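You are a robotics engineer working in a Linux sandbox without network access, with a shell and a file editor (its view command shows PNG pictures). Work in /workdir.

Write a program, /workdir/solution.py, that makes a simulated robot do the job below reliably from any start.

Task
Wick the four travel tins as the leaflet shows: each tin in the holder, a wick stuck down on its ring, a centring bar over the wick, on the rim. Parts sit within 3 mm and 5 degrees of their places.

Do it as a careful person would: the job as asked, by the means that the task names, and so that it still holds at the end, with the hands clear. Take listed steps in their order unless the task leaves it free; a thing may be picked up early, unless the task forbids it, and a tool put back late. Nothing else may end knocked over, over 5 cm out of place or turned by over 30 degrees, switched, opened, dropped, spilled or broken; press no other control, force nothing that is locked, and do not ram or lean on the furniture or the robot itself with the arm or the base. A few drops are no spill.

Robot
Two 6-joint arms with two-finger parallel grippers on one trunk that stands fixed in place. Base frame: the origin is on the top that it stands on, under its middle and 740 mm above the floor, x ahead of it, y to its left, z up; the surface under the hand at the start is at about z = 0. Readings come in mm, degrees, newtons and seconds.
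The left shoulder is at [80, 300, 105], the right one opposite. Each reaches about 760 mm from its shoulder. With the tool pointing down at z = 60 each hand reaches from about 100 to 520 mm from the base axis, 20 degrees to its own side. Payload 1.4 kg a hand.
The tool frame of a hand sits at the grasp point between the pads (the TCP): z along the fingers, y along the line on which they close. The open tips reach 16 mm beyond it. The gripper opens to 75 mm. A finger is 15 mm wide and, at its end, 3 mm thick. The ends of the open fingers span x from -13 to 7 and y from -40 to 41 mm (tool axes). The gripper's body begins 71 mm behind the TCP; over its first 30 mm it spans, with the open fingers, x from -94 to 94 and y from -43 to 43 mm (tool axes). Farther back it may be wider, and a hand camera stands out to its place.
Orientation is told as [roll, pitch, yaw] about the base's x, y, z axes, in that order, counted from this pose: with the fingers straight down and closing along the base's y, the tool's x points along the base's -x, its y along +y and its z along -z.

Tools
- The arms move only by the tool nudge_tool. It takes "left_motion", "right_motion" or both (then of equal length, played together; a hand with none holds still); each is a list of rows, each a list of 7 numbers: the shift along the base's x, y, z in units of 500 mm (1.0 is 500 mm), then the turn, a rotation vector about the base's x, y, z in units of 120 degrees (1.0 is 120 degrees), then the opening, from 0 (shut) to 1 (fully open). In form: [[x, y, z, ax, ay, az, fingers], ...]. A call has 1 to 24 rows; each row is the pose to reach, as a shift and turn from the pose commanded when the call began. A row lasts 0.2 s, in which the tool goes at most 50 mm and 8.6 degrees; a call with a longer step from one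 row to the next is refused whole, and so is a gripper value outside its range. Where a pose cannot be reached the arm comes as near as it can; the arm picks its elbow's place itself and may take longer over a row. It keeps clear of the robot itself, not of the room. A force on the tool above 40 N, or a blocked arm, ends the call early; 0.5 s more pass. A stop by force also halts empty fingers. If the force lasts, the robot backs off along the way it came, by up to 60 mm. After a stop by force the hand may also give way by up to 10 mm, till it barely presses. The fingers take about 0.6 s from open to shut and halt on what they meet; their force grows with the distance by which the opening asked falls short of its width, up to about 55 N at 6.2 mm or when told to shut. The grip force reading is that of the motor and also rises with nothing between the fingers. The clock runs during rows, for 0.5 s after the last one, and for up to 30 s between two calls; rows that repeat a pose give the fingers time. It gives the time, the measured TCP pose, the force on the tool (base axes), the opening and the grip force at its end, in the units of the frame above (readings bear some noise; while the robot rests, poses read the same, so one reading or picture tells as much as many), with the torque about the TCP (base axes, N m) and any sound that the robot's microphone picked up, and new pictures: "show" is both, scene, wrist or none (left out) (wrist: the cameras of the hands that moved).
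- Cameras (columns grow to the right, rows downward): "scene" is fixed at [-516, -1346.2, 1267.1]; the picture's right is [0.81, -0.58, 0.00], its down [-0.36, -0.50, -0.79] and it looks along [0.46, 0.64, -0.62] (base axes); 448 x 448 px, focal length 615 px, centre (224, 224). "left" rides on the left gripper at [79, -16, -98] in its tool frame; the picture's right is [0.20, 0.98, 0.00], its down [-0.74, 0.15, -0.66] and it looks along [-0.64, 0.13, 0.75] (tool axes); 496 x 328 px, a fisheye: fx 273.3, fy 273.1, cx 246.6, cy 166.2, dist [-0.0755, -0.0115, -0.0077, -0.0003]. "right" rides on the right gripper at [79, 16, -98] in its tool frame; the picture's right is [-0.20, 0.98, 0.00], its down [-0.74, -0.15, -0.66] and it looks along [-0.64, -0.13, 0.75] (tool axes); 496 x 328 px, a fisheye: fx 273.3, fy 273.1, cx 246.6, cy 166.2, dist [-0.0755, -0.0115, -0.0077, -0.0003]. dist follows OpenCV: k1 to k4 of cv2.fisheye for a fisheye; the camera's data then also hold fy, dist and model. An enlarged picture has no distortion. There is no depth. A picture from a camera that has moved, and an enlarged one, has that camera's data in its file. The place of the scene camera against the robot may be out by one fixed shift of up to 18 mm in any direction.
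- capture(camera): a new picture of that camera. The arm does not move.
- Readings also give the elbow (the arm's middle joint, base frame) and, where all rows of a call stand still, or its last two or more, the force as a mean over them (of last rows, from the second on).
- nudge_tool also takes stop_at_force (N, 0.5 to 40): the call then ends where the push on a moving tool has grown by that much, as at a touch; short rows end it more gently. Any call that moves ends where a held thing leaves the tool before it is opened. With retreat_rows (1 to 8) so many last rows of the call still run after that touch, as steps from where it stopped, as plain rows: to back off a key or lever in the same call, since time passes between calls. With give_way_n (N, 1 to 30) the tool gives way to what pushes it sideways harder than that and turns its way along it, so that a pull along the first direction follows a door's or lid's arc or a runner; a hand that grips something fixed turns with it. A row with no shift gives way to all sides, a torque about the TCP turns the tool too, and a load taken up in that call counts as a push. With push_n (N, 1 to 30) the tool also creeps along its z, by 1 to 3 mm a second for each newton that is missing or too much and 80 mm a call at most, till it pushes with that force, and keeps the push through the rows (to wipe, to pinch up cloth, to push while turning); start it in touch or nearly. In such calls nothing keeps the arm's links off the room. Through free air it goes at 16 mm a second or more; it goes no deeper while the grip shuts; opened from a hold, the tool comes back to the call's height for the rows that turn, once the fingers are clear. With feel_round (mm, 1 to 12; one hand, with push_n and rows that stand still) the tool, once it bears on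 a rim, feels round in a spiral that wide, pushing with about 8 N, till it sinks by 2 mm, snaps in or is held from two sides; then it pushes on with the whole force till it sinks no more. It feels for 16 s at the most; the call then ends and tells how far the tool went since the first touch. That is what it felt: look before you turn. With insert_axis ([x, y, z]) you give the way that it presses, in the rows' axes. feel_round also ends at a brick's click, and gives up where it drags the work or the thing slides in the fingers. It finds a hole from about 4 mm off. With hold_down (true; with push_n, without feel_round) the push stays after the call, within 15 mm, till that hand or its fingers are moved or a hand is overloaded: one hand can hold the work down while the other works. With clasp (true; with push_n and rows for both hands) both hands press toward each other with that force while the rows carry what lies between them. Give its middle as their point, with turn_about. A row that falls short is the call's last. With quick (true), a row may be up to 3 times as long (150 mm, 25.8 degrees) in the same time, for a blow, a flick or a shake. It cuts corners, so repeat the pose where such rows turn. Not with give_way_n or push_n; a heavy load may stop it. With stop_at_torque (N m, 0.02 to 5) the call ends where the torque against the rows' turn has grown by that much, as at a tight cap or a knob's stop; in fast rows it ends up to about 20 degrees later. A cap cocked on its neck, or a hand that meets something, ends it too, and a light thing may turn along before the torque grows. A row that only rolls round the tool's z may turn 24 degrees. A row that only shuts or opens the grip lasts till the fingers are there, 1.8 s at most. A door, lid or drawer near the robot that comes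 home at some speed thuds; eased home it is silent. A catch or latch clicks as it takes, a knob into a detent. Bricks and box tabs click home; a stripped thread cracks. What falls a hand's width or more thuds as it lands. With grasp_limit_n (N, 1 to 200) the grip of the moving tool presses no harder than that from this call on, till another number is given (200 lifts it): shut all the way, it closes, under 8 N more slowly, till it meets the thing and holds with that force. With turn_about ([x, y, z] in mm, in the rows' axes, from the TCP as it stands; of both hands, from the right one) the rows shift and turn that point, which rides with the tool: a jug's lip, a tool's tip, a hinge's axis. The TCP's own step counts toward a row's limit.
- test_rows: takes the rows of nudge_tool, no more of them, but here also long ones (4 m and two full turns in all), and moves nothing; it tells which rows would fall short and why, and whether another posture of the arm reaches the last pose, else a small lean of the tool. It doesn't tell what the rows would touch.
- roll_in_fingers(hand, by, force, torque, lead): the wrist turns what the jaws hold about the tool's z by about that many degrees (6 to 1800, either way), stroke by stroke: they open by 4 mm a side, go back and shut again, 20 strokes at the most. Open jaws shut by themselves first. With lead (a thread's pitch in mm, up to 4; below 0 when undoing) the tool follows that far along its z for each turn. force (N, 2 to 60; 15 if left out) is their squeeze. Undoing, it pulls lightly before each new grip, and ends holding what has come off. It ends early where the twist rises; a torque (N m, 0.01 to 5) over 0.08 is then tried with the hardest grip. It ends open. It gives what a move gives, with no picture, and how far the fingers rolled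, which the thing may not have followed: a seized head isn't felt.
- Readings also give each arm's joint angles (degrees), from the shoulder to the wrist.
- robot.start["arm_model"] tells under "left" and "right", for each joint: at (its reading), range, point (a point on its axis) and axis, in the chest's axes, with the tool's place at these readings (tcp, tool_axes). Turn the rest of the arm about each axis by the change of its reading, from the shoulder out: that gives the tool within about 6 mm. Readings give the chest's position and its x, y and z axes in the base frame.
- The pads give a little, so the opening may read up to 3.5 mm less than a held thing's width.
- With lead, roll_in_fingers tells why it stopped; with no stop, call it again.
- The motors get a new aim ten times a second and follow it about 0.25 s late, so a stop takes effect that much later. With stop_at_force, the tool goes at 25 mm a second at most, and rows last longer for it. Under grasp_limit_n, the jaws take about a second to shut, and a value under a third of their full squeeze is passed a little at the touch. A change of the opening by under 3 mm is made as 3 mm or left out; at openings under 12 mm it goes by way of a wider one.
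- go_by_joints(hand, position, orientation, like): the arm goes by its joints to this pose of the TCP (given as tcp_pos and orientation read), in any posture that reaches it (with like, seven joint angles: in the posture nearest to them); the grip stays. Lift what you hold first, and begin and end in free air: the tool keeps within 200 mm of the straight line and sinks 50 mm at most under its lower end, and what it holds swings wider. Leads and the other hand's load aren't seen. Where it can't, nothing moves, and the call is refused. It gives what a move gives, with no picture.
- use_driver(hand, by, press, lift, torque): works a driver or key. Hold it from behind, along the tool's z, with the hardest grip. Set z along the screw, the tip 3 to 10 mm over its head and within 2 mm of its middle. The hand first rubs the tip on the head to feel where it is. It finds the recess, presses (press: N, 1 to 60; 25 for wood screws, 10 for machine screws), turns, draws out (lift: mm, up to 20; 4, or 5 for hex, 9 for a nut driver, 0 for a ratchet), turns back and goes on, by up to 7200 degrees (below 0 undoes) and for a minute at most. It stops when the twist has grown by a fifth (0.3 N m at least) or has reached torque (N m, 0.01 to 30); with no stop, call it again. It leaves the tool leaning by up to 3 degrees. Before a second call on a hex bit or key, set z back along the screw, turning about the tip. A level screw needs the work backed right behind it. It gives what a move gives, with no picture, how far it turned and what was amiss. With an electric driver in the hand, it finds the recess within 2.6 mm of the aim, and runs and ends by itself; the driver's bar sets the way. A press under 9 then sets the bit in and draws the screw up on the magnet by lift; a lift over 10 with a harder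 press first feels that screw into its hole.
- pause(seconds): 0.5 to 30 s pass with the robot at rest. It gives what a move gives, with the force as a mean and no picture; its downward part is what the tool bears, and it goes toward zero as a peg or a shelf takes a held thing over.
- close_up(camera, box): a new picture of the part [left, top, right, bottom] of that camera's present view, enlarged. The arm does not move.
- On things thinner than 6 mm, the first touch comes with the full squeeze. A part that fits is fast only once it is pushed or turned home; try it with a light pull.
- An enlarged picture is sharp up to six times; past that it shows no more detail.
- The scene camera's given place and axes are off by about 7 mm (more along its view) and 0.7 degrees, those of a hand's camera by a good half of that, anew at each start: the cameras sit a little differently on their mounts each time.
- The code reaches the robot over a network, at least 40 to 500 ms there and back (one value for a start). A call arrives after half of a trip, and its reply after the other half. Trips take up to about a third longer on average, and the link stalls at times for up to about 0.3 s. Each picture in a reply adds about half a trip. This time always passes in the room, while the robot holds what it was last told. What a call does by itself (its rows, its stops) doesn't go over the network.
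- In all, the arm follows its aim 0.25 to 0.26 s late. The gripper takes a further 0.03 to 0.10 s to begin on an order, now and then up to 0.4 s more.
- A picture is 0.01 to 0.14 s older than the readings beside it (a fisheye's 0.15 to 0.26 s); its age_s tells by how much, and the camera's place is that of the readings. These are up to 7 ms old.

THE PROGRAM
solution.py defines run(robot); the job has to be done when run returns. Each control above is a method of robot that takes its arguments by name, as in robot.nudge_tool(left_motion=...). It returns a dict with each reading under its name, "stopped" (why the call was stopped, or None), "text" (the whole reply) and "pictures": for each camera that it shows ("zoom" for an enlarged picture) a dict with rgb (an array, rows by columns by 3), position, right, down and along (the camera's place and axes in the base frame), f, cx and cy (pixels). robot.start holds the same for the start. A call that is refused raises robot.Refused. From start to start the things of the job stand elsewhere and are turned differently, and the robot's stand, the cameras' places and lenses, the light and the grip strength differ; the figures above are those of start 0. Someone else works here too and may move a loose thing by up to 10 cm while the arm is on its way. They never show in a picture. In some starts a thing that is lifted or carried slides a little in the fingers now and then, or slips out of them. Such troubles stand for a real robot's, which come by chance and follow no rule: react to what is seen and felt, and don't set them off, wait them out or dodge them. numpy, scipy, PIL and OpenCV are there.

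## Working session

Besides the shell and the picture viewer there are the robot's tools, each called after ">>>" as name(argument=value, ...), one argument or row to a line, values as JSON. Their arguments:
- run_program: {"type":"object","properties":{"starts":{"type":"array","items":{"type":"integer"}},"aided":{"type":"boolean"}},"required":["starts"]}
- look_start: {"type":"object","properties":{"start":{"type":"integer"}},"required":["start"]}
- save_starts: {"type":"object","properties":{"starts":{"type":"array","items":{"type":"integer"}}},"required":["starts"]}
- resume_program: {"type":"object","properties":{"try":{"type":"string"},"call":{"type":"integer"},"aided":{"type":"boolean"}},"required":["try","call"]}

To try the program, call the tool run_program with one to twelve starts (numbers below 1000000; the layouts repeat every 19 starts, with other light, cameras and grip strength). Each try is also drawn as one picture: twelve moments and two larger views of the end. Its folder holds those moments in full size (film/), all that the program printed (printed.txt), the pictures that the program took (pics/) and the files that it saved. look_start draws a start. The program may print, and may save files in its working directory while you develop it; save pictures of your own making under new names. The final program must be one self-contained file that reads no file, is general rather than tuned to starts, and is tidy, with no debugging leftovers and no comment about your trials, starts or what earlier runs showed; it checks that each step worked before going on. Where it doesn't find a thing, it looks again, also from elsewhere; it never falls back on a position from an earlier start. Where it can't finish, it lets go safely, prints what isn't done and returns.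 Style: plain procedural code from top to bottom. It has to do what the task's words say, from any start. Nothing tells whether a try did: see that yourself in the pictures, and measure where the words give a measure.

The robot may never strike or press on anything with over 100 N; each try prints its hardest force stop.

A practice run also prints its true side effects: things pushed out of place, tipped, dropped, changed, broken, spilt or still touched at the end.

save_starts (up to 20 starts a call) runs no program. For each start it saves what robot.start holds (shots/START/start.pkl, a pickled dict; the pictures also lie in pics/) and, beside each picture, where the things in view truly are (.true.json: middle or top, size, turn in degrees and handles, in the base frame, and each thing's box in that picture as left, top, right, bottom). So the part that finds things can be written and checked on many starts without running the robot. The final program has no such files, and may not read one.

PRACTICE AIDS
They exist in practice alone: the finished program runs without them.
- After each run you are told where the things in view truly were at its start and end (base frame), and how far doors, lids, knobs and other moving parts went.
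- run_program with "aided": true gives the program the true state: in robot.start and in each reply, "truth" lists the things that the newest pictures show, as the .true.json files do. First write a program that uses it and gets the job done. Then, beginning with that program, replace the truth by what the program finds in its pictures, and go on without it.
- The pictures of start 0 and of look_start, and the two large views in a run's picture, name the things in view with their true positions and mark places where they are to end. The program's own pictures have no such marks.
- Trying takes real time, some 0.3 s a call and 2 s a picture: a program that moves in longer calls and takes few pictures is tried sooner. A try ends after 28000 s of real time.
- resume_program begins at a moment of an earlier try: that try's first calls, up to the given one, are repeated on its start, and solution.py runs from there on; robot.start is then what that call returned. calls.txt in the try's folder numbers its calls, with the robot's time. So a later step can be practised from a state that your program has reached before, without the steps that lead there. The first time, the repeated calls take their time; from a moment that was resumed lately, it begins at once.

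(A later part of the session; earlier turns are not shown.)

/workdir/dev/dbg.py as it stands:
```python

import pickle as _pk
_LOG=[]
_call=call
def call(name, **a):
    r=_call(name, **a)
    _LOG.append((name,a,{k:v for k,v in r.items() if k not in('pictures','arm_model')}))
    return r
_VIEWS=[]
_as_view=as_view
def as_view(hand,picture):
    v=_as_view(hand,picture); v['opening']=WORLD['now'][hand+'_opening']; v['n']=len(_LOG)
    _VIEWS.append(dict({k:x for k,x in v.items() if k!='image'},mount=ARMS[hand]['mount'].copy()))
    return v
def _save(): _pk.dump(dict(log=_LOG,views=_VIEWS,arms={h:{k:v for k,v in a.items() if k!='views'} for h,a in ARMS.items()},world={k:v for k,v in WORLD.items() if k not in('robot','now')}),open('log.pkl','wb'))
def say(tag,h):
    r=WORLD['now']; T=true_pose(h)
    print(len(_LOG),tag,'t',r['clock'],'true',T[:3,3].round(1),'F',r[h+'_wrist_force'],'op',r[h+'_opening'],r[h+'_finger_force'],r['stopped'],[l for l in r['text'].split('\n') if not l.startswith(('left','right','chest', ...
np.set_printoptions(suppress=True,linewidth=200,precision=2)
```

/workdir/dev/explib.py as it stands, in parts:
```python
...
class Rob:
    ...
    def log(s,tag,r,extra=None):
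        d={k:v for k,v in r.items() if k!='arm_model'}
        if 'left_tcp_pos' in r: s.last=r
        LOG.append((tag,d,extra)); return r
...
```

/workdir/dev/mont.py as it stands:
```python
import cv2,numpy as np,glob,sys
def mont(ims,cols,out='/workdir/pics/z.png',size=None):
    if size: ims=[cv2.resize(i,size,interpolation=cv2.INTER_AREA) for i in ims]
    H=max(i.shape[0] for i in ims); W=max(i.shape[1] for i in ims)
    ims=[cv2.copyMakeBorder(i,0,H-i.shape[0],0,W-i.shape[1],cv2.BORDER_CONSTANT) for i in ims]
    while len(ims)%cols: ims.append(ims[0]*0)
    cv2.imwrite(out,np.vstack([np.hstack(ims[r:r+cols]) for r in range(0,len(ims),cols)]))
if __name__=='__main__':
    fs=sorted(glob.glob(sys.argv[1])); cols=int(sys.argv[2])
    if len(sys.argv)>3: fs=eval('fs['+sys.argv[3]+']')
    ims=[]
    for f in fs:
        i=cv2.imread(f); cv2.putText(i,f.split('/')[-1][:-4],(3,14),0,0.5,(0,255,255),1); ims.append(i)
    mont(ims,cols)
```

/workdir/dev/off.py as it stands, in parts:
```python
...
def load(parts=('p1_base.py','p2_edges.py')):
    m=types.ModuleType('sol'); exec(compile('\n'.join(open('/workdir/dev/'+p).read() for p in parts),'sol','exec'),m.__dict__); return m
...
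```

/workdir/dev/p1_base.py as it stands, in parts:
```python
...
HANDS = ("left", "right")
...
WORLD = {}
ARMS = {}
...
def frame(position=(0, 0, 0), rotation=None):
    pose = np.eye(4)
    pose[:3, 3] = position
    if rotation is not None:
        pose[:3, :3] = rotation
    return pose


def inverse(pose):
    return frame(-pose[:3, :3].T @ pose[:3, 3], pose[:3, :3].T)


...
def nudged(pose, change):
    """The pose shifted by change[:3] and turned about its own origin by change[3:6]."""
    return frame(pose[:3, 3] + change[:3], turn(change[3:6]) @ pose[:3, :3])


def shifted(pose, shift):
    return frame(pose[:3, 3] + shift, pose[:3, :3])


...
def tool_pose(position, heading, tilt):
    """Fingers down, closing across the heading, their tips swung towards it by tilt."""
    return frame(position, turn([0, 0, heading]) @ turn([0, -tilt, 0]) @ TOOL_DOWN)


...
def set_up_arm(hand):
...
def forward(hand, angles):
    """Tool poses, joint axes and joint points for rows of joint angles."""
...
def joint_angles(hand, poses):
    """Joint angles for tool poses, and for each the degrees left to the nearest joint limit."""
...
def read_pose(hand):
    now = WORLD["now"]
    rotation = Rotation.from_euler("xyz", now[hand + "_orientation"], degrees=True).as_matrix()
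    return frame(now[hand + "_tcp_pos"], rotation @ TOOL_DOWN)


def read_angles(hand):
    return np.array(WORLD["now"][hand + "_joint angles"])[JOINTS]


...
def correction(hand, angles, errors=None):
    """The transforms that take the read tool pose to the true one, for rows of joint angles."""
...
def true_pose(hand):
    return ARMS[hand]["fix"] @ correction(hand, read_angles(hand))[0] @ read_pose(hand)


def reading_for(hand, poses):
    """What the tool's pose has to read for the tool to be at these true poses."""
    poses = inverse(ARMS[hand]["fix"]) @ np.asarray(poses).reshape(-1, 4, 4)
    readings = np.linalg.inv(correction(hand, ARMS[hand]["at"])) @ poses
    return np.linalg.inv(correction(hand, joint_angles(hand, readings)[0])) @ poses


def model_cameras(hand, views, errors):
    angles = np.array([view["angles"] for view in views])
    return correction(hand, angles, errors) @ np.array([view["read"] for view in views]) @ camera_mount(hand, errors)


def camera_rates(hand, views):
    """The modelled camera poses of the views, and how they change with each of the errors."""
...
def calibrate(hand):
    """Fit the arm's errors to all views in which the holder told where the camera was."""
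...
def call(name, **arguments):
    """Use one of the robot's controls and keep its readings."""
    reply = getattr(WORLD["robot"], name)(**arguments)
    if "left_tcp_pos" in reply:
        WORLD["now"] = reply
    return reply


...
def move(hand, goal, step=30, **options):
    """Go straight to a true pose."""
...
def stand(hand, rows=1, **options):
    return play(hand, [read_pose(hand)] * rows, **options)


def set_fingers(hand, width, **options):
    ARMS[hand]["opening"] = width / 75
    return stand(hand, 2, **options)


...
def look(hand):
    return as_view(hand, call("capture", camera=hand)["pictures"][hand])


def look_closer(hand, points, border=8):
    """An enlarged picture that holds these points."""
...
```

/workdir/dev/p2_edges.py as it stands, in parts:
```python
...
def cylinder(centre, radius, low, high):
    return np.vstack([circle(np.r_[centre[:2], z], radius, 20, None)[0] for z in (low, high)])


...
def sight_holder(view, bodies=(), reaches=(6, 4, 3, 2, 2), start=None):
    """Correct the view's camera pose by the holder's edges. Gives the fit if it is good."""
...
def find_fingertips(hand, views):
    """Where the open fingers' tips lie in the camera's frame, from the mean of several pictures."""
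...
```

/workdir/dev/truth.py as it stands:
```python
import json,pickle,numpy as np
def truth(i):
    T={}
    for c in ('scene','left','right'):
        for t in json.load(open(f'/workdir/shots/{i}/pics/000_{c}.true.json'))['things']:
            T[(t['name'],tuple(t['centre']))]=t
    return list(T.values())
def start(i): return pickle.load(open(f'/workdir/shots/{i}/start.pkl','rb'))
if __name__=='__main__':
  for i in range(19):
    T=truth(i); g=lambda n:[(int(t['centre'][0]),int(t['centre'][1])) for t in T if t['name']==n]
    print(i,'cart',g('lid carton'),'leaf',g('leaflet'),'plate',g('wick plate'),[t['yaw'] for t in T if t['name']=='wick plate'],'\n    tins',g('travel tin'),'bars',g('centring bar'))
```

```bash
cd /workdir; python3 dev/truth.py; cat shots/4/pics/000_scene.true.json | head -c 2500; python3 dev/mont.py 'shots/4/pics/*.png' 3
```

```text
0 cart [(630, -655)] leaf [(585, -175)] plate [(438, -166)] [-88.0] 
    tins [(214, 223), (413, 194), (340, 74), (149, -71)] bars [(459, -623), (238, -425), (336, -545), (397, -415)]
1 cart [(630, -555)] leaf [(619, -75)] plate [(456, -55)] [-98.0] 
    tins [(203, -156), (443, 111), (218, 61), (402, 245)] bars [(419, -464), (446, -230), (217, -370), (360, -341)]
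2 cart [(630, -655)] leaf [(619, -175)] plate [(463, -174)] [-85.0] 
    tins [(142, -25), (443, 40), (362, 157), (534, 152)] bars [(439, -406), (458, -318), (415, -572)]
3 cart [(630, -655)] leaf [(619, -175)] plate [(445, -179)] [-107.0] 
    tins [(349, 197), (126, -88), (327, 79), (243, 105)] bars [(454, -626), (465, -442), (225, -546), (310, -598)]
4 cart [(630, -655)] leaf [(619, -175)] plate [(445, -188)] [-87.0] 
    tins [(325, 254), (471, 48), (337, 78), (213, -37)] bars [(349, -421), (538, -472), (475, -449), (352, -519)]
5 cart [(630, -655)] leaf [(619, -175)] plate [(461, -103)] [-81.0] 
    tins [(507, 197), (427, 106), (314, 166), (212, -8)] bars [(356, -536), (421, -677), (281, -639), (440, -403)]
6 cart [(630, -655)] leaf [(619, -175)] plate [(457, -183)] [-97.0] 
    tins [(336, 178), (557, 160), (452, 1), (204, -19)] bars [(352, -635), (251, -643), (337, -465), (508, -525)]
7 cart [(630, -655)] leaf [(619, -175)] plate [(463, -167)] [-91.0] 
    tins [(197, -82), (407, 151), (415, 50), (410, 261)] bars [(487, -450), (351, -430), (405, -531), (171, -208)]
8 cart [(630, -655)] leaf [(612, -156)] plate [(459, -215)] [-89.0] 
    tins [(137, -59), (378, 87), (507, 210), (233, 81)] bars [(445, -412), (399, -277), (283, -423), (184, -526)]
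9 cart [(630, -655)] leaf [(611, -181)] plate [(439, -164)] [-82.0] 
    tins [(183, -130), (174, 213), (204, 68), (313, 210)] bars [(271, -563), (423, -490), (437, -362), (178, -268)]
10 cart [(530, -355)] leaf [(519, 125)] plate [(370, 57)] [-87.0] 
    tins [(143, 488), (3, 136), (345, 293), (288, 498)] bars [(111, 111), (344, -223), (295, 165), (356, -131)]
11 cart [(630, -655)] leaf [(619, -175)] plate [(451, -127)] [-101.0] 
    tins [(136, 73), (557, 113), (360, 175), (240, 57)] bars [(339, -458), (222, -436), (434, -312), (364, -579)]
12 cart [(630, -655)] leaf [(618, -194)] plate [(431, -251)] [-99.0] 
    tins [(165, -90), (277, 123), (427, 67), (288, 242)] bars [(244, -482), (331, -552), (213, -211), (557, -468)]
13 cart [] leaf [(616, -291)] plate [(456, -326)] [-93.0] 
    tins [(180, -175), (202, -76), (224, 132), (434, 95)] bars [(467, -485), (311, -577), (113, -445), (240, -691)]
14 cart [(630, -655)] leaf [(613, -192)] plate [(434, -160)] [-102.0] 
    tins [(525, 177), (347, 184), (134, -54), (446, 17)] bars [(206, -150), (493, -484), (234, -417), (300, -577)]
15 cart [(630, -655)] leaf [(615, -183)] plate [(464, -124)] [-89.0] 
    tins [(179, 20), (289, 97), (311, 247), (450, 47)] bars [(404, -396), (173, -269), (515, -536), (361, -476)]
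16 cart [(630, -655)] leaf [(601, -60)] plate [(419, -96)] [-90.0] 
    tins [(203, -185), (349, 119), (240, 214), (326, 264)] bars [(431, -298), (377, -505), (277, -669), (500, -537)]
17 cart [(630, -655)] leaf [(602, -147)] plate [(438, -113)] [-86.0] 
    tins [(293, 99), (211, 222), (185, -76), (409, 134)] bars [(377, -505), (442, -580), (612, -412), (383, -378)]
18 cart [(630, -655)] leaf [(615, -177)] plate [(447, -275)] [-100.0] 
    tins [(309, 90), (205, -92), (130, 64), (439, 89)] bars [(515, -545), (403, -567), (204, -187), (580, -454)]
{"time_s": 0.0, "things": [{"name": "travel tin", "centre": [325.0, 254.0, 19.0], "size": [58.0, 58.0, 38.0], "yaw": 13.0, "tilt": 0, "foot_top_z": [0.0, 38.0], "box": [15, 334, 36, 375]}, {"name": "tabbed wick", "centre": [446.0, -116.0, 51.0], "size": [15.0, 15.0, 90.0], "yaw": 93.0, "tilt": 0, "foot_top_z": [6.0, 96.0], "box": [160, 168, 168, 207]}, {"name": "centring bar", "centre": [349.0, -421.0, 11.0], "size": [71.0, 18.0, 22.0], "yaw": 179.0, "tilt": 0, "foot_top_z": [0.0, 22.0], "box": [300, 149, 330, 173]}, {"name": "travel tin", "centre": [471.0, 48.0, 19.0], "size": [58.0, 58.0, 38.0], "yaw": -101.0, "tilt": 0, "foot_top_z": [0.0, 38.0], "box": [62, 215, 99, 254]}, {"name": "tabbed wick", "centre": [449.0, -164.0, 51.0], "size": [15.0, 15.0, 90.0], "yaw": 93.0, "tilt": 0, "foot_top_z": [6.0, 96.0], "box": [180, 156, 187, 195]}, {"name": "centring bar", "centre": [538.0, -472.0, 11.0], "size": [71.0, 18.0, 22.0], "yaw": 14.0, "tilt": 0, "foot_top_z": [0.0, 22.0], "box": [253, 100, 283, 117]}, {"name": "travel tin", "centre": [337.0, 78.0, 19.0], "size": [58.0, 58.0, 38.0], "yaw": -131.0, "tilt": 0, "foot_top_z": [0.0, 38.0], "box": [89, 269, 129, 312]}, {"name": "tabbed wick", "centre": [451.0, -212.0, 51.0], "size":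 [15.0, 15.0, 90.0], "yaw": 93.0, "tilt": 0, "foot_top_z": [6.0, 96.0], "box": [198, 144, 206, 183]}, {"name": "centring bar", "centre": [475.0, -449.0, 11.0], "size": [71.0, 18.0, 22.0], "yaw": 93.0, "tilt": 0, "foot_top_z": [0.0, 22.0], "box": [267, 116, 294, 136]}, {"name": "travel tin", "centre": [213.0, -37.0, 19.0], "size": [58.0, 58.0, 38.0], "yaw": -79.0, "tilt": 0, "foot_top_z": [0.0, 38.0], "box": [195, 279, 232, 322]}, {"name": "tabbed wick", "centre": [454.0, -260.0, 51.0], "size": [15.0, 15.0, 90.0], "yaw": 93.0, "tilt": 0, "foot_top_z": [6.0, 96.0], "box": [216, 133, 224, 171]}, {"name": "centring bar", "centre": [352.0, -519.0, 11.0], "size": [71.0, 18.0, 22.0], "yaw": 15.0, "tilt": 0, "foot_top_z": [0.0, 22.0], "box": [329, 131, 355, 145]}, {"name": "wick plate", "centre": [445.0, -188.0, 3.0], "size": [200.0, 60.0, 6.0], "yaw": -87.0, "tilt": 0, "foot_top_z": [0.0, 6.0], "box": [144, 157, 242, 224]}, {"name": "leaflet", "centre": [619.0, -175.0, 133.0], "size": [420.0, 193.0, 265.0], "yaw": -90.0, "tilt": 0, "foot_top_z": [0.0, 265.0], "box": [0, 0, 243, 219]}, {"name": "wick spool", "centre": [630.0, 325.0, 40.0], "size": [80.0, 80.0, 80.0], "yaw": 90.0, "tilt": 0, "foot_top_z": [0.0, 80.0]}, {"name": "lid carton", 
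```

View /workdir/pics/z.png

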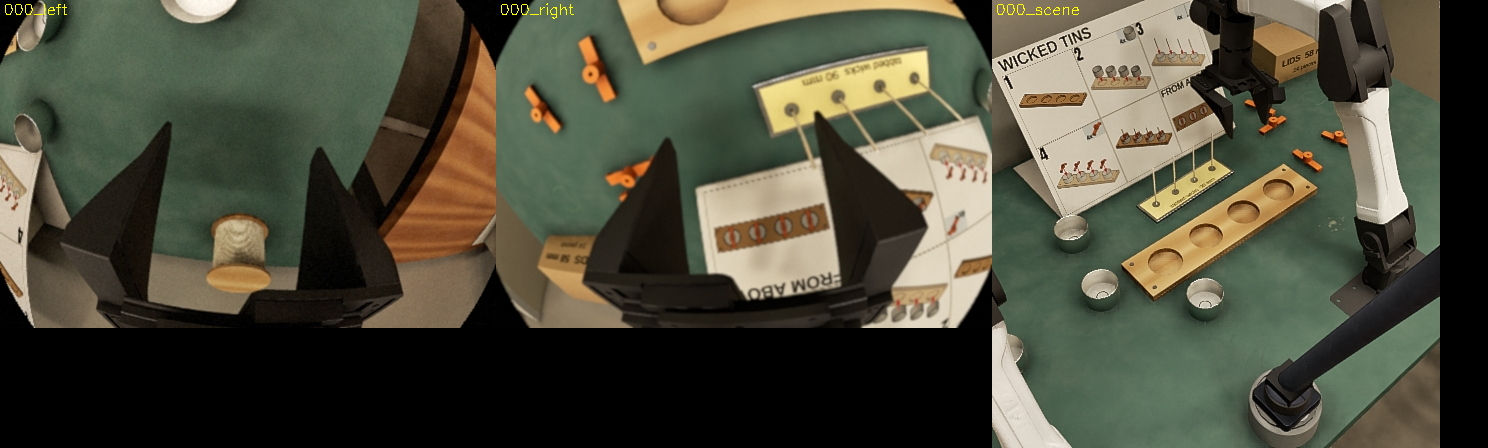

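```bash
cd /workdir/dev; cat > x0.py <<'EOF'

def learn_from(view, fit):
    spread = np.linalg.inv(fit["information"] + 1e-4 * np.eye(6))
    raw = spread @ (fit["information"] + np.linalg.inv(fit["prior"])) @ fit["change"]
    ARMS[view["hand"]]["views"].append({"angles": view["angles"], "read": view["read"], "camera": nudged(view["camera"], raw), "spread": spread})
    calibrate(view["hand"])

def things(h, name=None):
    r = call("capture", camera="scene")
    return [(t['name'][-4:], t['centre'], t['yaw'], t['tilt']) for t in r['truth'] if name is None or name in t['name']]

def quick_cal(h, poses):
    V=[]
    for p in poses:
        move(h, tool_pose(*p)); V.append(look(h))
    find_fingertips(h, V); calibrate(h)
    rng=np.random.default_rng(0)
    for i,v in enumerate(V):
        v['camera']=model_cameras(h,[v],ARMS[h]['errors'])[0]
        if i<2: f=max([sight_holder(v,reaches=(24,16,10,6,4,3,2),start=np.r_[0,0,0,rng.normal(size=3)*3*(k>0)]) for k in range(6)],key=lambda f:f['agree'])
        else: f=sight_holder(v)
        print('cal',f['change'],round(f['share'],2))
        if f['share']>.6: learn_from(v,f)
    print(ARMS[h]['errors'], 'tips' in ARMS[h])

def begin(robot):
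    WORLD.update(robot=robot, now=robot.start, tins=set())
    for h in HANDS: set_up_arm(h)
EOF
cat > x1.py <<'EOF'

def run(robot):
    begin(robot); h='right'
    WORLD['holder']=frame([320,-175,0])
    try:
        quick_cal(h,[([330,-290,160],0,8),([300,-175,170],30,8),([300,-80,150],60,10),([300,-100,120],-10,15),([320,-250,110],50,0),([330,-200,100],-40,5),([330,-130,90],20,0),([300,-300,130],70,15)])
        # table touch
        set_fingers(h,0)
        move(h,tool_pose([220,-250,40],15,0)); move(h,tool_pose([220,-250,22],15,0)); say('above',h)
        for z in (18,16,15,14,13,12,11,10):
            move(h,tool_pose([220,-250,z],15,0)); say('z%d'%z,h)
        move(h,tool_pose([220,-250,90],15,0)); set_fingers(h,75)
        move(h,tool_pose([213,-37,80],45,0)); move(h,tool_pose([213,-37,80],45,0)); look(h); say('over tin',h)
        move(h,tool_pose([213,-37,33],45,0),step=15); look(h); say('at tin',h)
        set_fingers(h,0,grasp_limit_n=15); say('grip',h); look(h)
        move(h,tool_pose([213,-37,70],45,0),step=15); say('lift',h); look(h); print(things(h,'tin'))
        move(h,tool_pose([320,-40,70],45,0),step=20); say('over',h); look(h)
        move(h,tool_pose([320,-40,53],45,0),step=20); move(h,tool_pose([320,-40,53],45,0),step=20); say('over',h); look(h); print(things(h,'tin'))
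        for z in (50,48,46,44,42,40,38,36):
            move(h,tool_pose([320,-40,z],45,0)); say('z%d'%z,h)
        look(h); print(things(h,'tin'))
    finally: _save()
EOF
cat p1_base.py p2_edges.py dbg.py x0.py x1.py > ../solution.py
```

```text
(no output)
```

>>> run_program(
  starts=[4],
  aided=true,
)

```text
start 4: the program ran to its end; ended at 58 s after 55 calls; force stops 0; side effects: wt tin4 is still touched; picture: runs/007_start4/film.png
truly, at the start (base frame, mm): travel tin middle [325.0, 254.0, 19.0], turned 13.0 degrees; tabbed wick middle [446.0, -116.0, 51.0], turned 93.0 degrees; centring bar middle [349.0, -421.0, 11.0], turned 179.0 degrees; travel tin middle [471.0, 48.0, 19.0], turned -101.0 degrees; tabbed wick middle [449.0, -164.0, 51.0], turned 93.0 degrees; centring bar middle [538.0, -472.0, 11.0], turned 14.0 degrees; travel tin middle [337.0, 78.0, 19.0], turned -131.0 degrees; tabbed wick middle [451.0, -212.0, 51.0], turned 93.0 degrees; centring bar middle [475.0, -449.0, 11.0], turned 93.0 degrees; travel tin middle [213.0, -37.0, 19.0], turned -79.0 degrees; tabbed wick middle [454.0, -260.0, 51.0], turned 93.0 degrees; centring bar middle [352.0, -519.0, 11.0], turned 15.0 degrees; wick plate middle [445.0, -188.0, 3.0], turned -87.0 degrees; leaflet middle [619.0, -175.0, 133.0], turned -90.0 degrees; wick spool middle [630.0, 325.0, 40.0], turned 90.0 degrees; lid carton middle [630.0, -655.0, 40.0], turned -97.0 degrees
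truly, at the end (base frame, mm): travel tin middle [325.0, 254.0, 19.0], turned 13.0 degrees; tabbed wick middle [446.0, -116.0, 51.0], turned 93.0 degrees; travel tin middle [471.0, 48.0, 19.0], turned -101.0 degrees; tabbed wick middle [449.0, -164.0, 51.0], turned 93.0 degrees; travel tin middle [337.0, 78.0, 19.0], turned -131.0 degrees; tabbed wick middle [451.0, -212.0, 51.0], turned 93.0 degrees; centring bar middle [475.0, -449.0, 11.0], turned 93.0 degrees; travel tin middle [320.0, -40.0, 29.0], turned -78.0 degrees; tabbed wick middle [454.0, -260.0, 51.0], turned 93.0 degrees; wick plate middle [445.0, -188.0, 3.0], turned -87.0 degrees; wick spool middle [630.0, 325.0, 40.0], turned 90.0 degrees; leaflet middle [619.0, -175.0, 133.0], turned -90.0 degrees
01] 0.91
[-0.21  0.88 -0.68  2.49 -2.28  4.64  0.02 -0.01  0.42  9.03 -7.21  0.34 -0.08 -0.08 -0.21 -2.44 -0.27 -0.72 -0.06 -0.13  0.17] True
19 above t 27.2 true [ 217.3 -251.5   37.1] F [0.3, -0.7, 0.4] op 0.0 36.4 None []
20 z18 t 28.1 true [ 217.2 -251.6   37.1] F [0.5, -0.6, 0.2] op 0.0 36.5 None []
21 z16 t 28.9 true [ 217.2 -251.6   37. ] F [-0.5, 0.2, -0.1] op 0.0 37.1 None []
22 z15 t 29.8 true [ 217.2 -251.6   37. ] F [0.7, 0.3, 1.2] op 0.0 36.5 None []
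23 z14 t 30.6 true [ 217.2 -251.6   37. ] F [0.0, -0.3, 0.5] op 0.0 36.3 None []
24 z13 t 31.5 true [ 217.1 -251.6   37.1] F [0.7, -0.3, -0.2] op 0.0 36.6 None []
25 z12 t 32.4 true [ 217.1 -251.6   37.1] F [0.1, 0.1, 0.3] op 0.0 37.0 None []
26 z11 t 33.2 true [ 217.1 -251.6   37.1] F [0.0, -0.7, 0.0] op 0.0 37.4 None []
27 z10 t 34.1 true [ 217.1 -251.6   37. ] F [-0.9, 0.3, 0.4] op 0.0 36.8 None []
32 over tin t 39.7 true [210.4 -36.1  81.2] F [0.1, 1.5, -0.5] op 74.5 0.1 None []
34 at tin t 41.4 true [208.7 -36.6  34.9] F [0.1, -0.3, 0.1] op 74.5 0.2 None []
35 grip t 43.9 true [209.1 -36.6  34.5] F [-0.1, 0.3, -0.5] op 56.5 13.7 None []
37 lift t 45.4 true [209.3 -36.2  69.3] F [-0.1, -0.2, -0.9] op 56.5 13.7 None []
[(' tin', [325.0, 254.0, 19.0], 13.0, 0), (' tin', [471.0, 48.0, 19.0], -101.0, 0), (' tin', [337.0, 78.0, 19.0], -131.0, 0), (' tin', [212.0, -34.0, 54.0], -78.0, 0)]
40 over t 47.7 true [316.7 -38.3  72.7] F [-1.8, -1.1, -0.7] op 56.5 13.6 None []
43 over t 49.6 true [316.8 -38.6  53.3] F [-0.2, -0.6, 0.4] op 56.5 13.9 None []
[(' tin', [325.0, 254.0, 19.0], 13.0, 0), (' tin', [471.0, 48.0, 19.0], -101.0, 0), (' tin', [337.0, 78.0, 19.0], -131.0, 0), (' tin', [319.0, -36.0, 40.0], -78.0, 0)]
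46 z50 t 51.0 true [317.6 -38.2  50.5] F [1.2, 1.5, 0.4] op 56.5 14.3 None []
47 z48 t 51.8 true [316.4 -38.4  48.9] F [-1.6, -1.9, -0.8] op 56.5 13.9 None []
48 z46 t 52.7 true [317.9 -38.3  48.4] F [0.1, -0.5, 2.0] op 56.5 13.4 None []
49 z44 t 53.5 true [317.8 -38.9  47.1] F [2.0, 1.3, 9.1] op 56.8 14.0 None []
50 z42 t 54.4 true [315.1 -39.7  44. ] F [1.8, -1.5, 8.7] op 56.8 14.6 None []
51 z40 t 55.3 true [315.9 -41.3  40. ] F [-0.3, -0.7, 7.3] op 56.8 14.6 None []
52 z38 t 56.1 true [316.1 -40.9  39.3] F [-0.2, -0.6, 7.3] op 56.8 14.8 None []
53 z36 t 57.0 true [315.8 -40.5  38.6] F [1.4, 0.3, 9.7] op 56.8 13.5 None []
[(' tin', [325.0, 254.0, 19.0], 13.0, 0), (' tin', [471.0, 48.0, 19.0], -101.0, 0), (' tin', [337.0, 78.0, 19.0], -131.0, 0), (' tin', [320.0, -40.0, 29.0], -78.0, 9)]
```

```bash
cd /workdir; head -12 runs/007_start4/printed.txt; python3 - <<'EOF'
import pickle
L=pickle.load(open('runs/007_start4/log.pkl','rb'))['log']
for i in (17,18,19,26): print(L[i][0],L[i][1]); print(L[i][2]['text'])
EOF
python3 dev/mont.py 'runs/007_start4/pics/*right.png' 3 '8:'
```

```text
cal [ 4.6   3.7   4.98  2.68  2.2  -4.79] 0.99
cal [ 0.96  1.13  0.12 -0.4   0.61 -0.13] 0.96
cal [ 0.94 -0.1  -0.01 -0.12  0.09  0.05] 1.0
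cal [-1.61  0.21 -0.52 -0.19  0.03  0.4 ] 0.95
cal [ 0.93  1.02  0.11 -0.02 -0.08 -0.08] 0.96
cal [ 0.41 -1.17  0.09 -0.08 -0.06  0.01] 0.97
cal [ 1.66 -0.7   0.69  0.13 -0.24 -0.31] 0.97
cal [-0.13  0.01  0.21  0.03 -0.06 -0.01] 0.91
[-0.21  0.88 -0.68  2.49 -2.28  4.64  0.02 -0.01  0.42  9.03 -7.21  0.34 -0.08 -0.08 -0.21 -2.44 -0.27 -0.72 -0.06 -0.13  0.17] True
19 above t 27.2 true [ 217.3 -251.5   37.1] F [0.3, -0.7, 0.4] op 0.0 36.4 None []
20 z18 t 28.1 true [ 217.2 -251.6   37.1] F [0.5, -0.6, 0.2] op 0.0 36.5 None []
21 z16 t 28.9 true [ 217.2 -251.6   37. ] F [-0.5, 0.2, -0.1] op 0.0 37.1 None []
nudge_tool {'right_motion': [[-0.020048, 0.012426, -0.023367, -0.010887, 0.007504, -0.052457, 0.0], [-0.040095, 0.024852, -0.046734, -0.021774, 0.015008, -0.104914, 0.0], [-0.060143, 0.037277, -0.0701, -0.03266, 0.022512, -0.157371, 0.0], [-0.080191, 0.049703, -0.093467, -0.043547, 0.030016, -0.209828, 0.0], [-0.100238, 0.062129, -0.116834, -0.054434, 0.03752, -0.262285, 0.0], [-0.120286, 0.074555, -0.140201, -0.065321, 0.045024, -0.314742, 0.0], [-0.140334, 0.08698, -0.163567, -0.076207, 0.052528, -0.367199, 0.0], [-0.160381, 0.099406, -0.186934, -0.087094, 0.060032, -0.419656, 0.0]]}
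clock: 26.3
left_tcp_pos: [398.8, 297.3, 131.6]
left_orientation: [-0.2, -0.1, 0.1]
left_wrist_force: [1.0, 0.4, 0.0]
left_ft_torque: [0.02, 0.03, -0.03]
left_opening: 75.0
left_finger_force: 0.0
left_joint angles: [0.3, 25.0, 0.0, 72.5, 82.4, 89.8, 0.3]
left_elbow: [191.2, 299.1, 344.2]
right_tcp_pos: [219.0, -250.7, 36.7]
right_orientation: [-2.2, -2.7, 20.1]
right_wrist_force: [0.9, 0.9, 0.3]
right_ft_torque: [-0.02, 0.05, 0.03]
right_opening: 0.0
right_finger_force: 37.0
right_joint angles: [19.6, -12.9, 0.0, 136.1, 54.1, 92.2, -0.6]
right_elbow: [23.1, -313.0, 362.1]
right joints allow a turn about the tool's z of: [130.0, 0.0]
chest position: [0.1, 0.3, 105.1]
chest axes: [[1.0, 0.0, 0.0], [0.0, 1.0, 0.0], [0.0, 0.0, 1.0]]
nudge_tool {'right_motion': [[-0.000253, 0.002663, -0.034595, -0.002253, 0.000933, -0.000318, 0.0]]}
clock: 27.2
left_tcp_pos: [398.9, 297.3, 131.6]
left_orientation: [-0.2, -0.1, 0.1]
left_wrist_force: [0.4, -0.6, 0.2]
left_ft_torque: [0.0, 0.01, -0.01]
left_opening: 75.0
left_finger_force: 0.0
left_joint angles: [0.3, 25.0, 0.0, 72.5, 82.4, 89.8, 0.4]
left_elbow: [191.2, 299.1, 344.2]
right_tcp_pos: [218.7, -250.2, 34.9]
right_orientation: [-2.3, -2.7, 20.2]
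right_wrist_force: [0.3, -0.7, 0.4]
right_ft_torque: [0.0, 0.01, 0.02]
right_opening: 0.0
right_finger_force: 36.4
right_joint angles: [19.7, -12.8, 0.0, 136.4, 53.7, 92.2, -0.4]
right_elbow: [23.9, -313.1, 362.0]
right hand out of reach, approached as far as the arm can: row 1 (row 1: the arm would meet the robot's body; short by 16.0 mm and 0.0 degrees)
right joints allow a turn about the tool's z of: [130.0, 0.0]
chest position: [0.1, 0.3, 105.1]
chest axes: [[1.0, 0.0, 0.0], [0.0, 1.0, 0.0], [0.0, 0.0, 1.0]]
nudge_tool {'right_motion': [[0.000333, 0.001631, -0.038956, -0.001496, 0.001218, -0.001115, 0.0]]}
clock: 28.1
left_tcp_pos: [398.9, 297.3, 131.6]
left_orientation: [-0.2, -0.1, 0.1]
left_wrist_force: [0.2, -0.4, -0.4]
left_ft_torque: [0.04, -0.02, 0.0]
left_opening: 75.0
left_finger_force: 0.1
left_joint angles: [0.3, 25.0, 0.0, 72.5, 82.4, 89.8, 0.4]
left_elbow: [191.2, 299.1, 344.2]
right_tcp_pos: [218.6, -250.3, 34.9]
right_orientation: [-2.3, -2.7, 20.2]
right_wrist_force: [0.5, -0.6, 0.2]
right_ft_torque: [0.01, 0.04, -0.03]
right_opening: 0.0
right_finger_force: 36.5
right_joint angles: [19.7, -12.8, 0.0, 136.4, 53.7, 92.2, -0.4]
right_elbow: [23.9, -313.1, 363.0]
right hand out of reach, approached as far as the arm can: row 1 (row 1: the arm would meet the robot's body; short by 20.0 mm and 0.0 degrees)
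right joints allow a turn about the tool's z of: [130.0, 0.0]
chest position: [0.1, 0.3, 105.1]
chest axes: [[1.0, 0.0, 0.0], [0.0, 1.0, 0.0], [0.0, 0.0, 1.0]]
nudge_tool {'right_motion': [[0.000705, 0.00177, -0.054669, -0.001542, 0.001218, -0.001117, 0.0]]}
clock: 34.1
left_tcp_pos: [398.8, 297.3, 131.6]
left_orientation: [-0.2, -0.1, 0.1]
left_wrist_force: [-0.1, -0.2, -0.6]
left_ft_torque: [0.02, -0.02, 0.02]
left_opening: 75.0
left_finger_force: 0.1
left_joint angles: [0.3, 25.0, 0.0, 72.5, 82.4, 89.8, 0.4]
left_elbow: [191.2, 299.1, 344.2]
right_tcp_pos: [218.5, -250.3, 34.7]
right_orientation: [-2.3, -2.7, 20.2]
right_wrist_force: [-0.9, 0.3, 0.4]
right_ft_torque: [0.0, 0.01, 0.0]
right_opening: 0.0
right_finger_force: 36.8
right_joint angles: [19.7, -12.8, 0.0, 136.4, 53.7, 92.2, -0.4]
right_elbow: [23.9, -313.1, 363.0]
right hand out of reach, approached as far as the arm can: row 1 (row 1: the arm would meet the robot's body; short by 27.0 mm and 0.0 degrees)
right joints allow a turn about the tool's z of: [130.0, 0.0]
chest position: [0.1, 0.3, 105.1]
chest axes: [[1.0, 0.0, 0.0], [0.0, 1.0, 0.0], [0.0, 0.0, 1.0]]
```

View /workdir/pics/z.png

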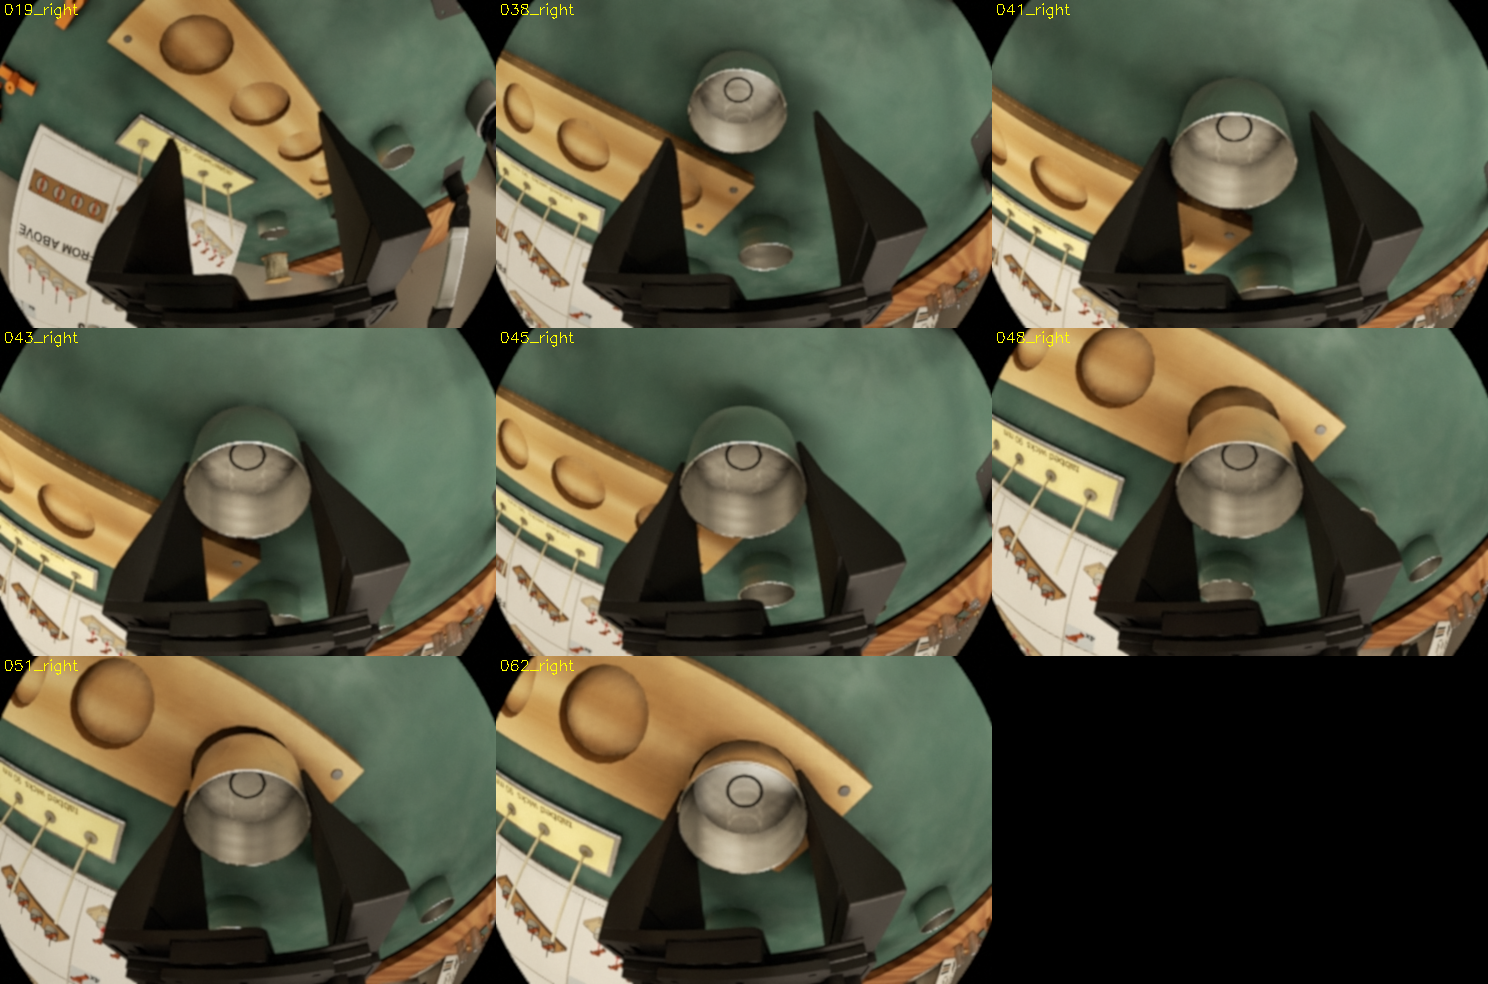

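```bash
cd /workdir/dev; python3 - <<'EOF'
s=open('p1_base.py').read()
old=s[s.index('def reading_for'):s.index('def model_cameras')]
new='''def reading_for(hand, poses):
    """What the tool's pose has to read for the tool to be at these true poses."""
    poses = inverse(ARMS[hand]["fix"]) @ np.asarray(poses).reshape(-1, 4, 4)
    here = read_pose(hand)
    readings = poses @ inverse(correction(hand, read_angles(hand))[0] @ here) @ here
    for _ in range(3):
        angles = joint_angles(hand, readings)[0]
        model = forward(hand, angles)[0]
        readings = poses @ np.linalg.inv(correction(hand, angles) @ model) @ model
    return readings


'''
open('p1_base.py','w').write(s.replace(old,new))
EOF
cat > x1.py <<'EOF'

def run(robot):
    begin(robot); h='right'
    WORLD['holder']=frame([320,-175,0])
    try:
        quick_cal(h,[([330,-290,160],0,8),([300,-175,170],30,8),([300,-80,150],60,10),([300,-100,120],-10,15),([320,-250,110],50,0),([330,-200,100],-40,5),([330,-130,90],20,0),([300,-300,130],70,15)])
        set_fingers(h,0)
        move(h,tool_pose([240,-150,40],40,0)); move(h,tool_pose([240,-150,22],40,0)); say('above',h)
        for z in (18,16,15,14,13,12,11,10):
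            move(h,tool_pose([240,-150,z],40,0)); say('z%d'%z,h)
        move(h,tool_pose([240,-150,90],40,0)); set_fingers(h,75)
        move(h,tool_pose([213,-37,80],45,0)); move(h,tool_pose([213,-37,80],45,0)); look_closer(h,cylinder([213,-37],32,0,38)); say('over tin',h)
        move(h,tool_pose([213,-37,31],45,0),step=15); look_closer(h,cylinder([213,-37],32,0,38)); say('at tin',h)
        set_fingers(h,0,grasp_limit_n=30); say('grip',h)
        move(h,tool_pose([213,-37,70],45,0),step=15); say('lift',h); print(things(h,'tin')[-1])
        move(h,tool_pose([320,-40,70],45,0),step=20); say('over',h)
        for off in ((0,0),(1,0),(0,1.5),(-1.5,1.5),(2,-2),(-3,-1)):
            p=np.array([320,-40,51])+[*off,0]
            move(h,tool_pose(p,45,0),step=10); move(h,tool_pose(p,45,0),step=20); say('over %s'%(off,),h); look_closer(h,cylinder([320,-40],40,16,58)); print(things(h,'tin')[-1])
            stand(h,2,push_n=10,feel_round=4); say('felt',h); print(things(h,'tin')[-1])
            move(h,shifted(true_pose(h),[0,0,22]),step=8); say('out',h)
    finally: _save()
EOF
cat p1_base.py p2_edges.py dbg.py x0.py x1.py > ../solution.py
```

```text
(no output)
```

>>> run_program(
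  starts=[4],
  aided=true,
)

```text
start 4: the program ran to its end; ended at 179 s after 80 calls; force stops 1, the hardest at 42 N; side effects: wt tin4 is still touched; picture: runs/008_start4/film.png
truly, at the start (base frame, mm): travel tin middle [325.0, 254.0, 19.0], turned 13.0 degrees; tabbed wick middle [446.0, -116.0, 51.0], turned 93.0 degrees; centring bar middle [349.0, -421.0, 11.0], turned 179.0 degrees; travel tin middle [471.0, 48.0, 19.0], turned -101.0 degrees; tabbed wick middle [449.0, -164.0, 51.0], turned 93.0 degrees; centring bar middle [538.0, -472.0, 11.0], turned 14.0 degrees; travel tin middle [337.0, 78.0, 19.0], turned -131.0 degrees; tabbed wick middle [451.0, -212.0, 51.0], turned 93.0 degrees; centring bar middle [475.0, -449.0, 11.0], turned 93.0 degrees; travel tin middle [213.0, -37.0, 19.0], turned -79.0 degrees; tabbed wick middle [454.0, -260.0, 51.0], turned 93.0 degrees; centring bar middle [352.0, -519.0, 11.0], turned 15.0 degrees; wick plate middle [445.0, -188.0, 3.0], turned -87.0 degrees; leaflet middle [619.0, -175.0, 133.0], turned -90.0 degrees; wick spool middle [630.0, 325.0, 40.0], turned 90.0 degrees; lid carton middle [630.0, -655.0, 40.0], turned -97.0 degrees
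truly, at the end (base frame, mm): travel tin middle [325.0, 254.0, 19.0], turned 13.0 degrees; tabbed wick middle [446.0, -116.0, 51.0], turned 93.0 degrees; centring bar middle [349.0, -421.0, 11.0], turned 179.0 degrees; travel tin middle [471.0, 48.0, 19.0], turned -101.0 degrees; tabbed wick middle [449.0, -164.0, 51.0], turned 93.0 degrees; travel tin middle [337.0, 78.0, 19.0], turned -131.0 degrees; tabbed wick middle [451.0, -212.0, 51.0], turned 93.0 degrees; centring bar middle [475.0, -449.0, 11.0], turned 93.0 degrees; travel tin middle [317.0, -42.0, 41.0], turned -79.0 degrees; tabbed wick middle [454.0, -260.0, 51.0], turned 93.0 degrees; wick plate middle [445.0, -188.0, 3.0], turned -87.0 degrees; wick spool middle [630.0, 325.0, 40.0], turned 90.0 degrees; leaflet middle [619.0, -175.0, 133.0], turned -90.0 degrees
 0.4] op 56.5 27.7 None ['stops so far: 1, the hardest at 42 N']
(' tin', [322.0, -41.0, 42.0], -78.0, 1)
50 felt t 90.0 true [319.8 -40.7  33.3] F [-0.6, 0.6, 5.7] op 56.5 27.6 None ['the right tool went since the first touch: [-0.7, -0.1, 0.2]', 'stops so far: 1, the hardest at 42 N']
(' tin', [320.0, -40.0, 26.0], -79.0, 1)
52 out t 91.5 true [317.7 -44.1  50.5] F [0.1, 0.1, -0.9] op 56.5 27.6 None ['stops so far: 1, the hardest at 42 N']
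54 over (0, 1.5) t 93.3 true [319.7 -38.8  50.8] F [1.4, 1.4, -0.7] op 56.5 27.0 None ['stops so far: 1, the hardest at 42 N']
(' tin', [320.0, -40.0, 42.0], -79.0, 1)
57 felt t 112.1 true [320.3 -39.6  33. ] F [-1.0, 0.1, 7.8] op 56.5 27.0 None ['the right tool went since the first touch: [-0.4, -0.4, 0.1]', 'stops so far: 1, the hardest at 42 N']
(' tin', [320.0, -40.0, 26.0], -79.0, 2)
59 out t 113.6 true [320.3 -40.   49.4] F [-0.9, -0.7, -1.4] op 56.5 27.1 None ['stops so far: 1, the hardest at 42 N']
61 over (-1.5, 1.5) t 115.3 true [318.3 -38.5  50.8] F [0.3, -0.1, -0.3] op 56.5 27.2 None ['stops so far: 1, the hardest at 42 N']
(' tin', [319.0, -40.0, 42.0], -78.0, 1)
64 felt t 134.0 true [318.6 -40.1  32.6] F [0.9, 0.2, 7.4] op 56.5 26.5 None ['the right tool went since the first touch: [-0.4, -0.7, -0.2]', 'stops so far: 1, the hardest at 42 N']
(' tin', [319.0, -40.0, 26.0], -79.0, 1)
66 out t 135.5 true [316.7 -39.7  48.8] F [-0.4, -0.5, -0.4] op 56.5 26.9 None ['stops so far: 1, the hardest at 42 N']
68 over (2, -2) t 137.3 true [322.4 -42.1  51.9] F [0.0, 0.0, -0.4] op 56.5 26.8 None ['stops so far: 1, the hardest at 42 N']
(' tin', [322.0, -42.0, 44.0], -78.0, 0)
71 felt t 155.4 true [317.1 -44.4  41.6] F [1.4, 0.1, 6.6] op 56.5 27.2 None ['the right tool went since the first touch: [-2.3, -2.8, -0.7]', 'stops so far: 1, the hardest at 42 N']
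(' tin', [320.0, -45.0, 35.0], -78.0, 2)
73 out t 156.9 true [311.8 -50.   60.1] F [0.0, -0.1, -1.2] op 56.5 26.7 None ['stops so far: 1, the hardest at 42 N']
75 over (-3, -1) t 158.8 true [317.2 -40.2  50.2] F [-1.2, -0.6, -0.5] op 56.5 27.0 None ['stops so far: 1, the hardest at 42 N']
(' tin', [317.0, -41.0, 43.0], -78.0, 3)
78 felt t 177.6 true [318.6 -39.9  32.6] F [-1.2, 0.1, 7.9] op 56.5 26.7 None ['the right tool went since the first touch: [-0.5, -0.5, 0.0]', 'stops so far: 1, the hardest at 42 N']
(' tin', [319.0, -40.0, 26.0], -79.0, 0)
80 out t 179.1 true [316.8 -42.1  48.9] F [0.4, -0.2, -0.5] op 56.5 27.0 None ['stops so far: 1, the hardest at 42 N']
```

```bash
cd /workdir; tail -n +10 runs/008_start4/printed.txt | cut -c1-420; python3 dev/mont.py 'runs/008_start4/pics/*zoom*.png' 3 ':6'
```

```text
19 above t 27.4 true [ 240.  -149.4   22.1] F [-0.4, -1.0, 0.5] op 0.0 36.6 None []
20 z18 t 28.3 true [ 239.7 -149.5   18.4] F [1.7, 1.8, 4.8] op 0.0 37.0 None []
21 z16 t 29.2 true [ 240.1 -150.    18.2] F [0.0, 0.1, 9.9] op 0.0 37.0 None []
22 z15 t 30.1 true [ 239.9 -150.    17.4] F [0.6, 2.2, 19.4] op 0.0 36.6 None []
23 z14 t 30.9 true [ 238.3 -151.1   16.4] F [1.2, 1.6, 25.1] op 0.0 36.8 None []
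24 z13 t 31.8 true [ 237.6 -152.    14.6] F [1.8, 2.0, 28.7] op 0.0 36.7 None []
25 z12 t 32.7 true [ 238.  -152.1   13.8] F [1.9, 1.0, 34.8] op 0.0 36.8 None []
26 z11 t 33.8 true [ 236.5 -153.    18. ] F [1.3, 0.3, 14.0] op 0.2 0.9 stopped in row 1 (right hand): the force on the tool passed its limit at 42 N (the readings are from after the stop); the commanded pose is now the measured one ['stops so far: 1, the hardest at 42 N', 'stopped in row 1 (right hand): the force on the tool passed its limit at 42 N (the readings are from after the stop); the commanded pose is now t
27 z10 t 34.7 true [ 234.7 -154.8   14.7] F [0.8, 0.5, 26.4] op 0.2 0.7 None ['stops so far: 1, the hardest at 42 N']
32 over tin t 39.8 true [212.4 -38.   80.3] F [-0.2, 0.5, 0.7] op 75.0 0.0 None ['stops so far: 1, the hardest at 42 N']
34 at tin t 41.5 true [212.3 -36.3  30. ] F [-0.6, -1.5, 0.3] op 75.0 0.1 None ['stops so far: 1, the hardest at 42 N']
35 grip t 43.6 true [212.7 -36.3  29.6] F [0.2, -0.1, 0.1] op 56.5 26.6 None ['stops so far: 1, the hardest at 42 N']
36 lift t 44.9 true [212.8 -37.4  68.6] F [0.0, 0.1, -0.9] op 56.5 27.3 None ['stops so far: 1, the hardest at 42 N']
(' tin', [212.0, -38.0, 57.0], -78.0, 1)
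38 over t 47.1 true [320.3 -39.7  71.9] F [-1.8, -2.0, -0.5] op 56.5 27.3 None ['stops so far: 1, the hardest at 42 N']
40 over (0, 0) t 49.3 true [319.9 -39.9  50.6] F [0.1, 0.1, -0.1] op 56.5 27.3 None ['stops so far: 1, the hardest at 42 N']
(' tin', [320.0, -41.0, 42.0], -78.0, 0)
43 felt t 68.0 true [319.9 -40.7  32.6] F [-0.3, -0.8, 6.6] op 56.5 26.8 None ['the right tool went since the first touch: [-0.7, -0.8, -0.2]', 'stops so far: 1, the hardest at 42 N']
(' tin', [320.0, -41.0, 25.0], -78.0, 0)
45 out t 69.5 true [320.8 -39.1  50.3] F [0.7, -0.8, -0.6] op 56.5 27.2 None ['stops so far: 1, the hardest at 42 N']
47 over (1, 0) t 71.2 true [321.3 -39.8  50.7] F [0.8, 0.8, 0.4] op 56.5 27.7 None ['stops so far: 1, the hardest at 42 N']
(' tin', [322.0, -41.0, 42.0], -78.0, 1)
50 felt t 90.0 true [319.8 -40.7  33.3] F [-0.6, 0.6, 5.7] op 56.5 27.6 None ['the right tool went since the first touch: [-0.7, -0.1, 0.2]', 'stops so far: 1, the hardest at 42 N']
(' tin', [320.0, -40.0, 26.0], -79.0, 1)
52 out t 91.5 true [317.7 -44.1  50.5] F [0.1, 0.1, -0.9] op 56.5 27.6 None ['stops so far: 1, the hardest at 42 N']
54 over (0, 1.5) t 93.3 true [319.7 -38.8  50.8] F [1.4, 1.4, -0.7] op 56.5 27.0 None ['stops so far: 1, the hardest at 42 N']
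(' tin', [320.0, -40.0, 42.0], -79.0, 1)
57 felt t 112.1 true [320.3 -39.6  33. ] F [-1.0, 0.1, 7.8] op 56.5 27.0 None ['the right tool went since the first touch: [-0.4, -0.4, 0.1]', 'stops so far: 1, the hardest at 42 N']
(' tin', [320.0, -40.0, 26.0], -79.0, 2)
59 out t 113.6 true [320.3 -40.   49.4] F [-0.9, -0.7, -1.4] op 56.5 27.1 None ['stops so far: 1, the hardest at 42 N']
61 over (-1.5, 1.5) t 115.3 true [318.3 -38.5  50.8] F [0.3, -0.1, -0.3] op 56.5 27.2 None ['stops so far: 1, the hardest at 42 N']
(' tin', [319.0, -40.0, 42.0], -78.0, 1)
64 felt t 134.0 true [318.6 -40.1  32.6] F [0.9, 0.2, 7.4] op 56.5 26.5 None ['the right tool went since the first touch: [-0.4, -0.7, -0.2]', 'stops so far: 1, the hardest at 42 N']
(' tin', [319.0, -40.0, 26.0], -79.0, 1)
66 out t 135.5 true [316.7 -39.7  48.8] F [-0.4, -0.5, -0.4] op 56.5 26.9 None ['stops so far: 1, the hardest at 42 N']
68 over (2, -2) t 137.3 true [322.4 -42.1  51.9] F [0.0, 0.0, -0.4] op 56.5 26.8 None ['stops so far: 1, the hardest at 42 N']
(' tin', [322.0, -42.0, 44.0], -78.0, 0)
71 felt t 155.4 true [317.1 -44.4  41.6] F [1.4, 0.1, 6.6] op 56.5 27.2 None ['the right tool went since the first touch: [-2.3, -2.8, -0.7]', 'stops so far: 1, the hardest at 42 N']
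(' tin', [320.0, -45.0, 35.0], -78.0, 2)
73 out t 156.9 true [311.8 -50.   60.1] F [0.0, -0.1, -1.2] op 56.5 26.7 None ['stops so far: 1, the hardest at 42 N']
75 over (-3, -1) t 158.8 true [317.2 -40.2  50.2] F [-1.2, -0.6, -0.5] op 56.5 27.0 None ['stops so far: 1, the hardest at 42 N']
(' tin', [317.0, -41.0, 43.0], -78.0, 3)
78 felt t 177.6 true [318.6 -39.9  32.6] F [-1.2, 0.1, 7.9] op 56.5 26.7 None ['the right tool went since the first touch: [-0.5, -0.5, 0.0]', 'stops so far: 1, the hardest at 42 N']
(' tin', [319.0, -40.0, 26.0], -79.0, 0)
80 out t 179.1 true [316.8 -42.1  48.9] F [0.4, -0.2, -0.5] op 56.5 27.0 None ['stops so far: 1, the hardest at 42 N']
```

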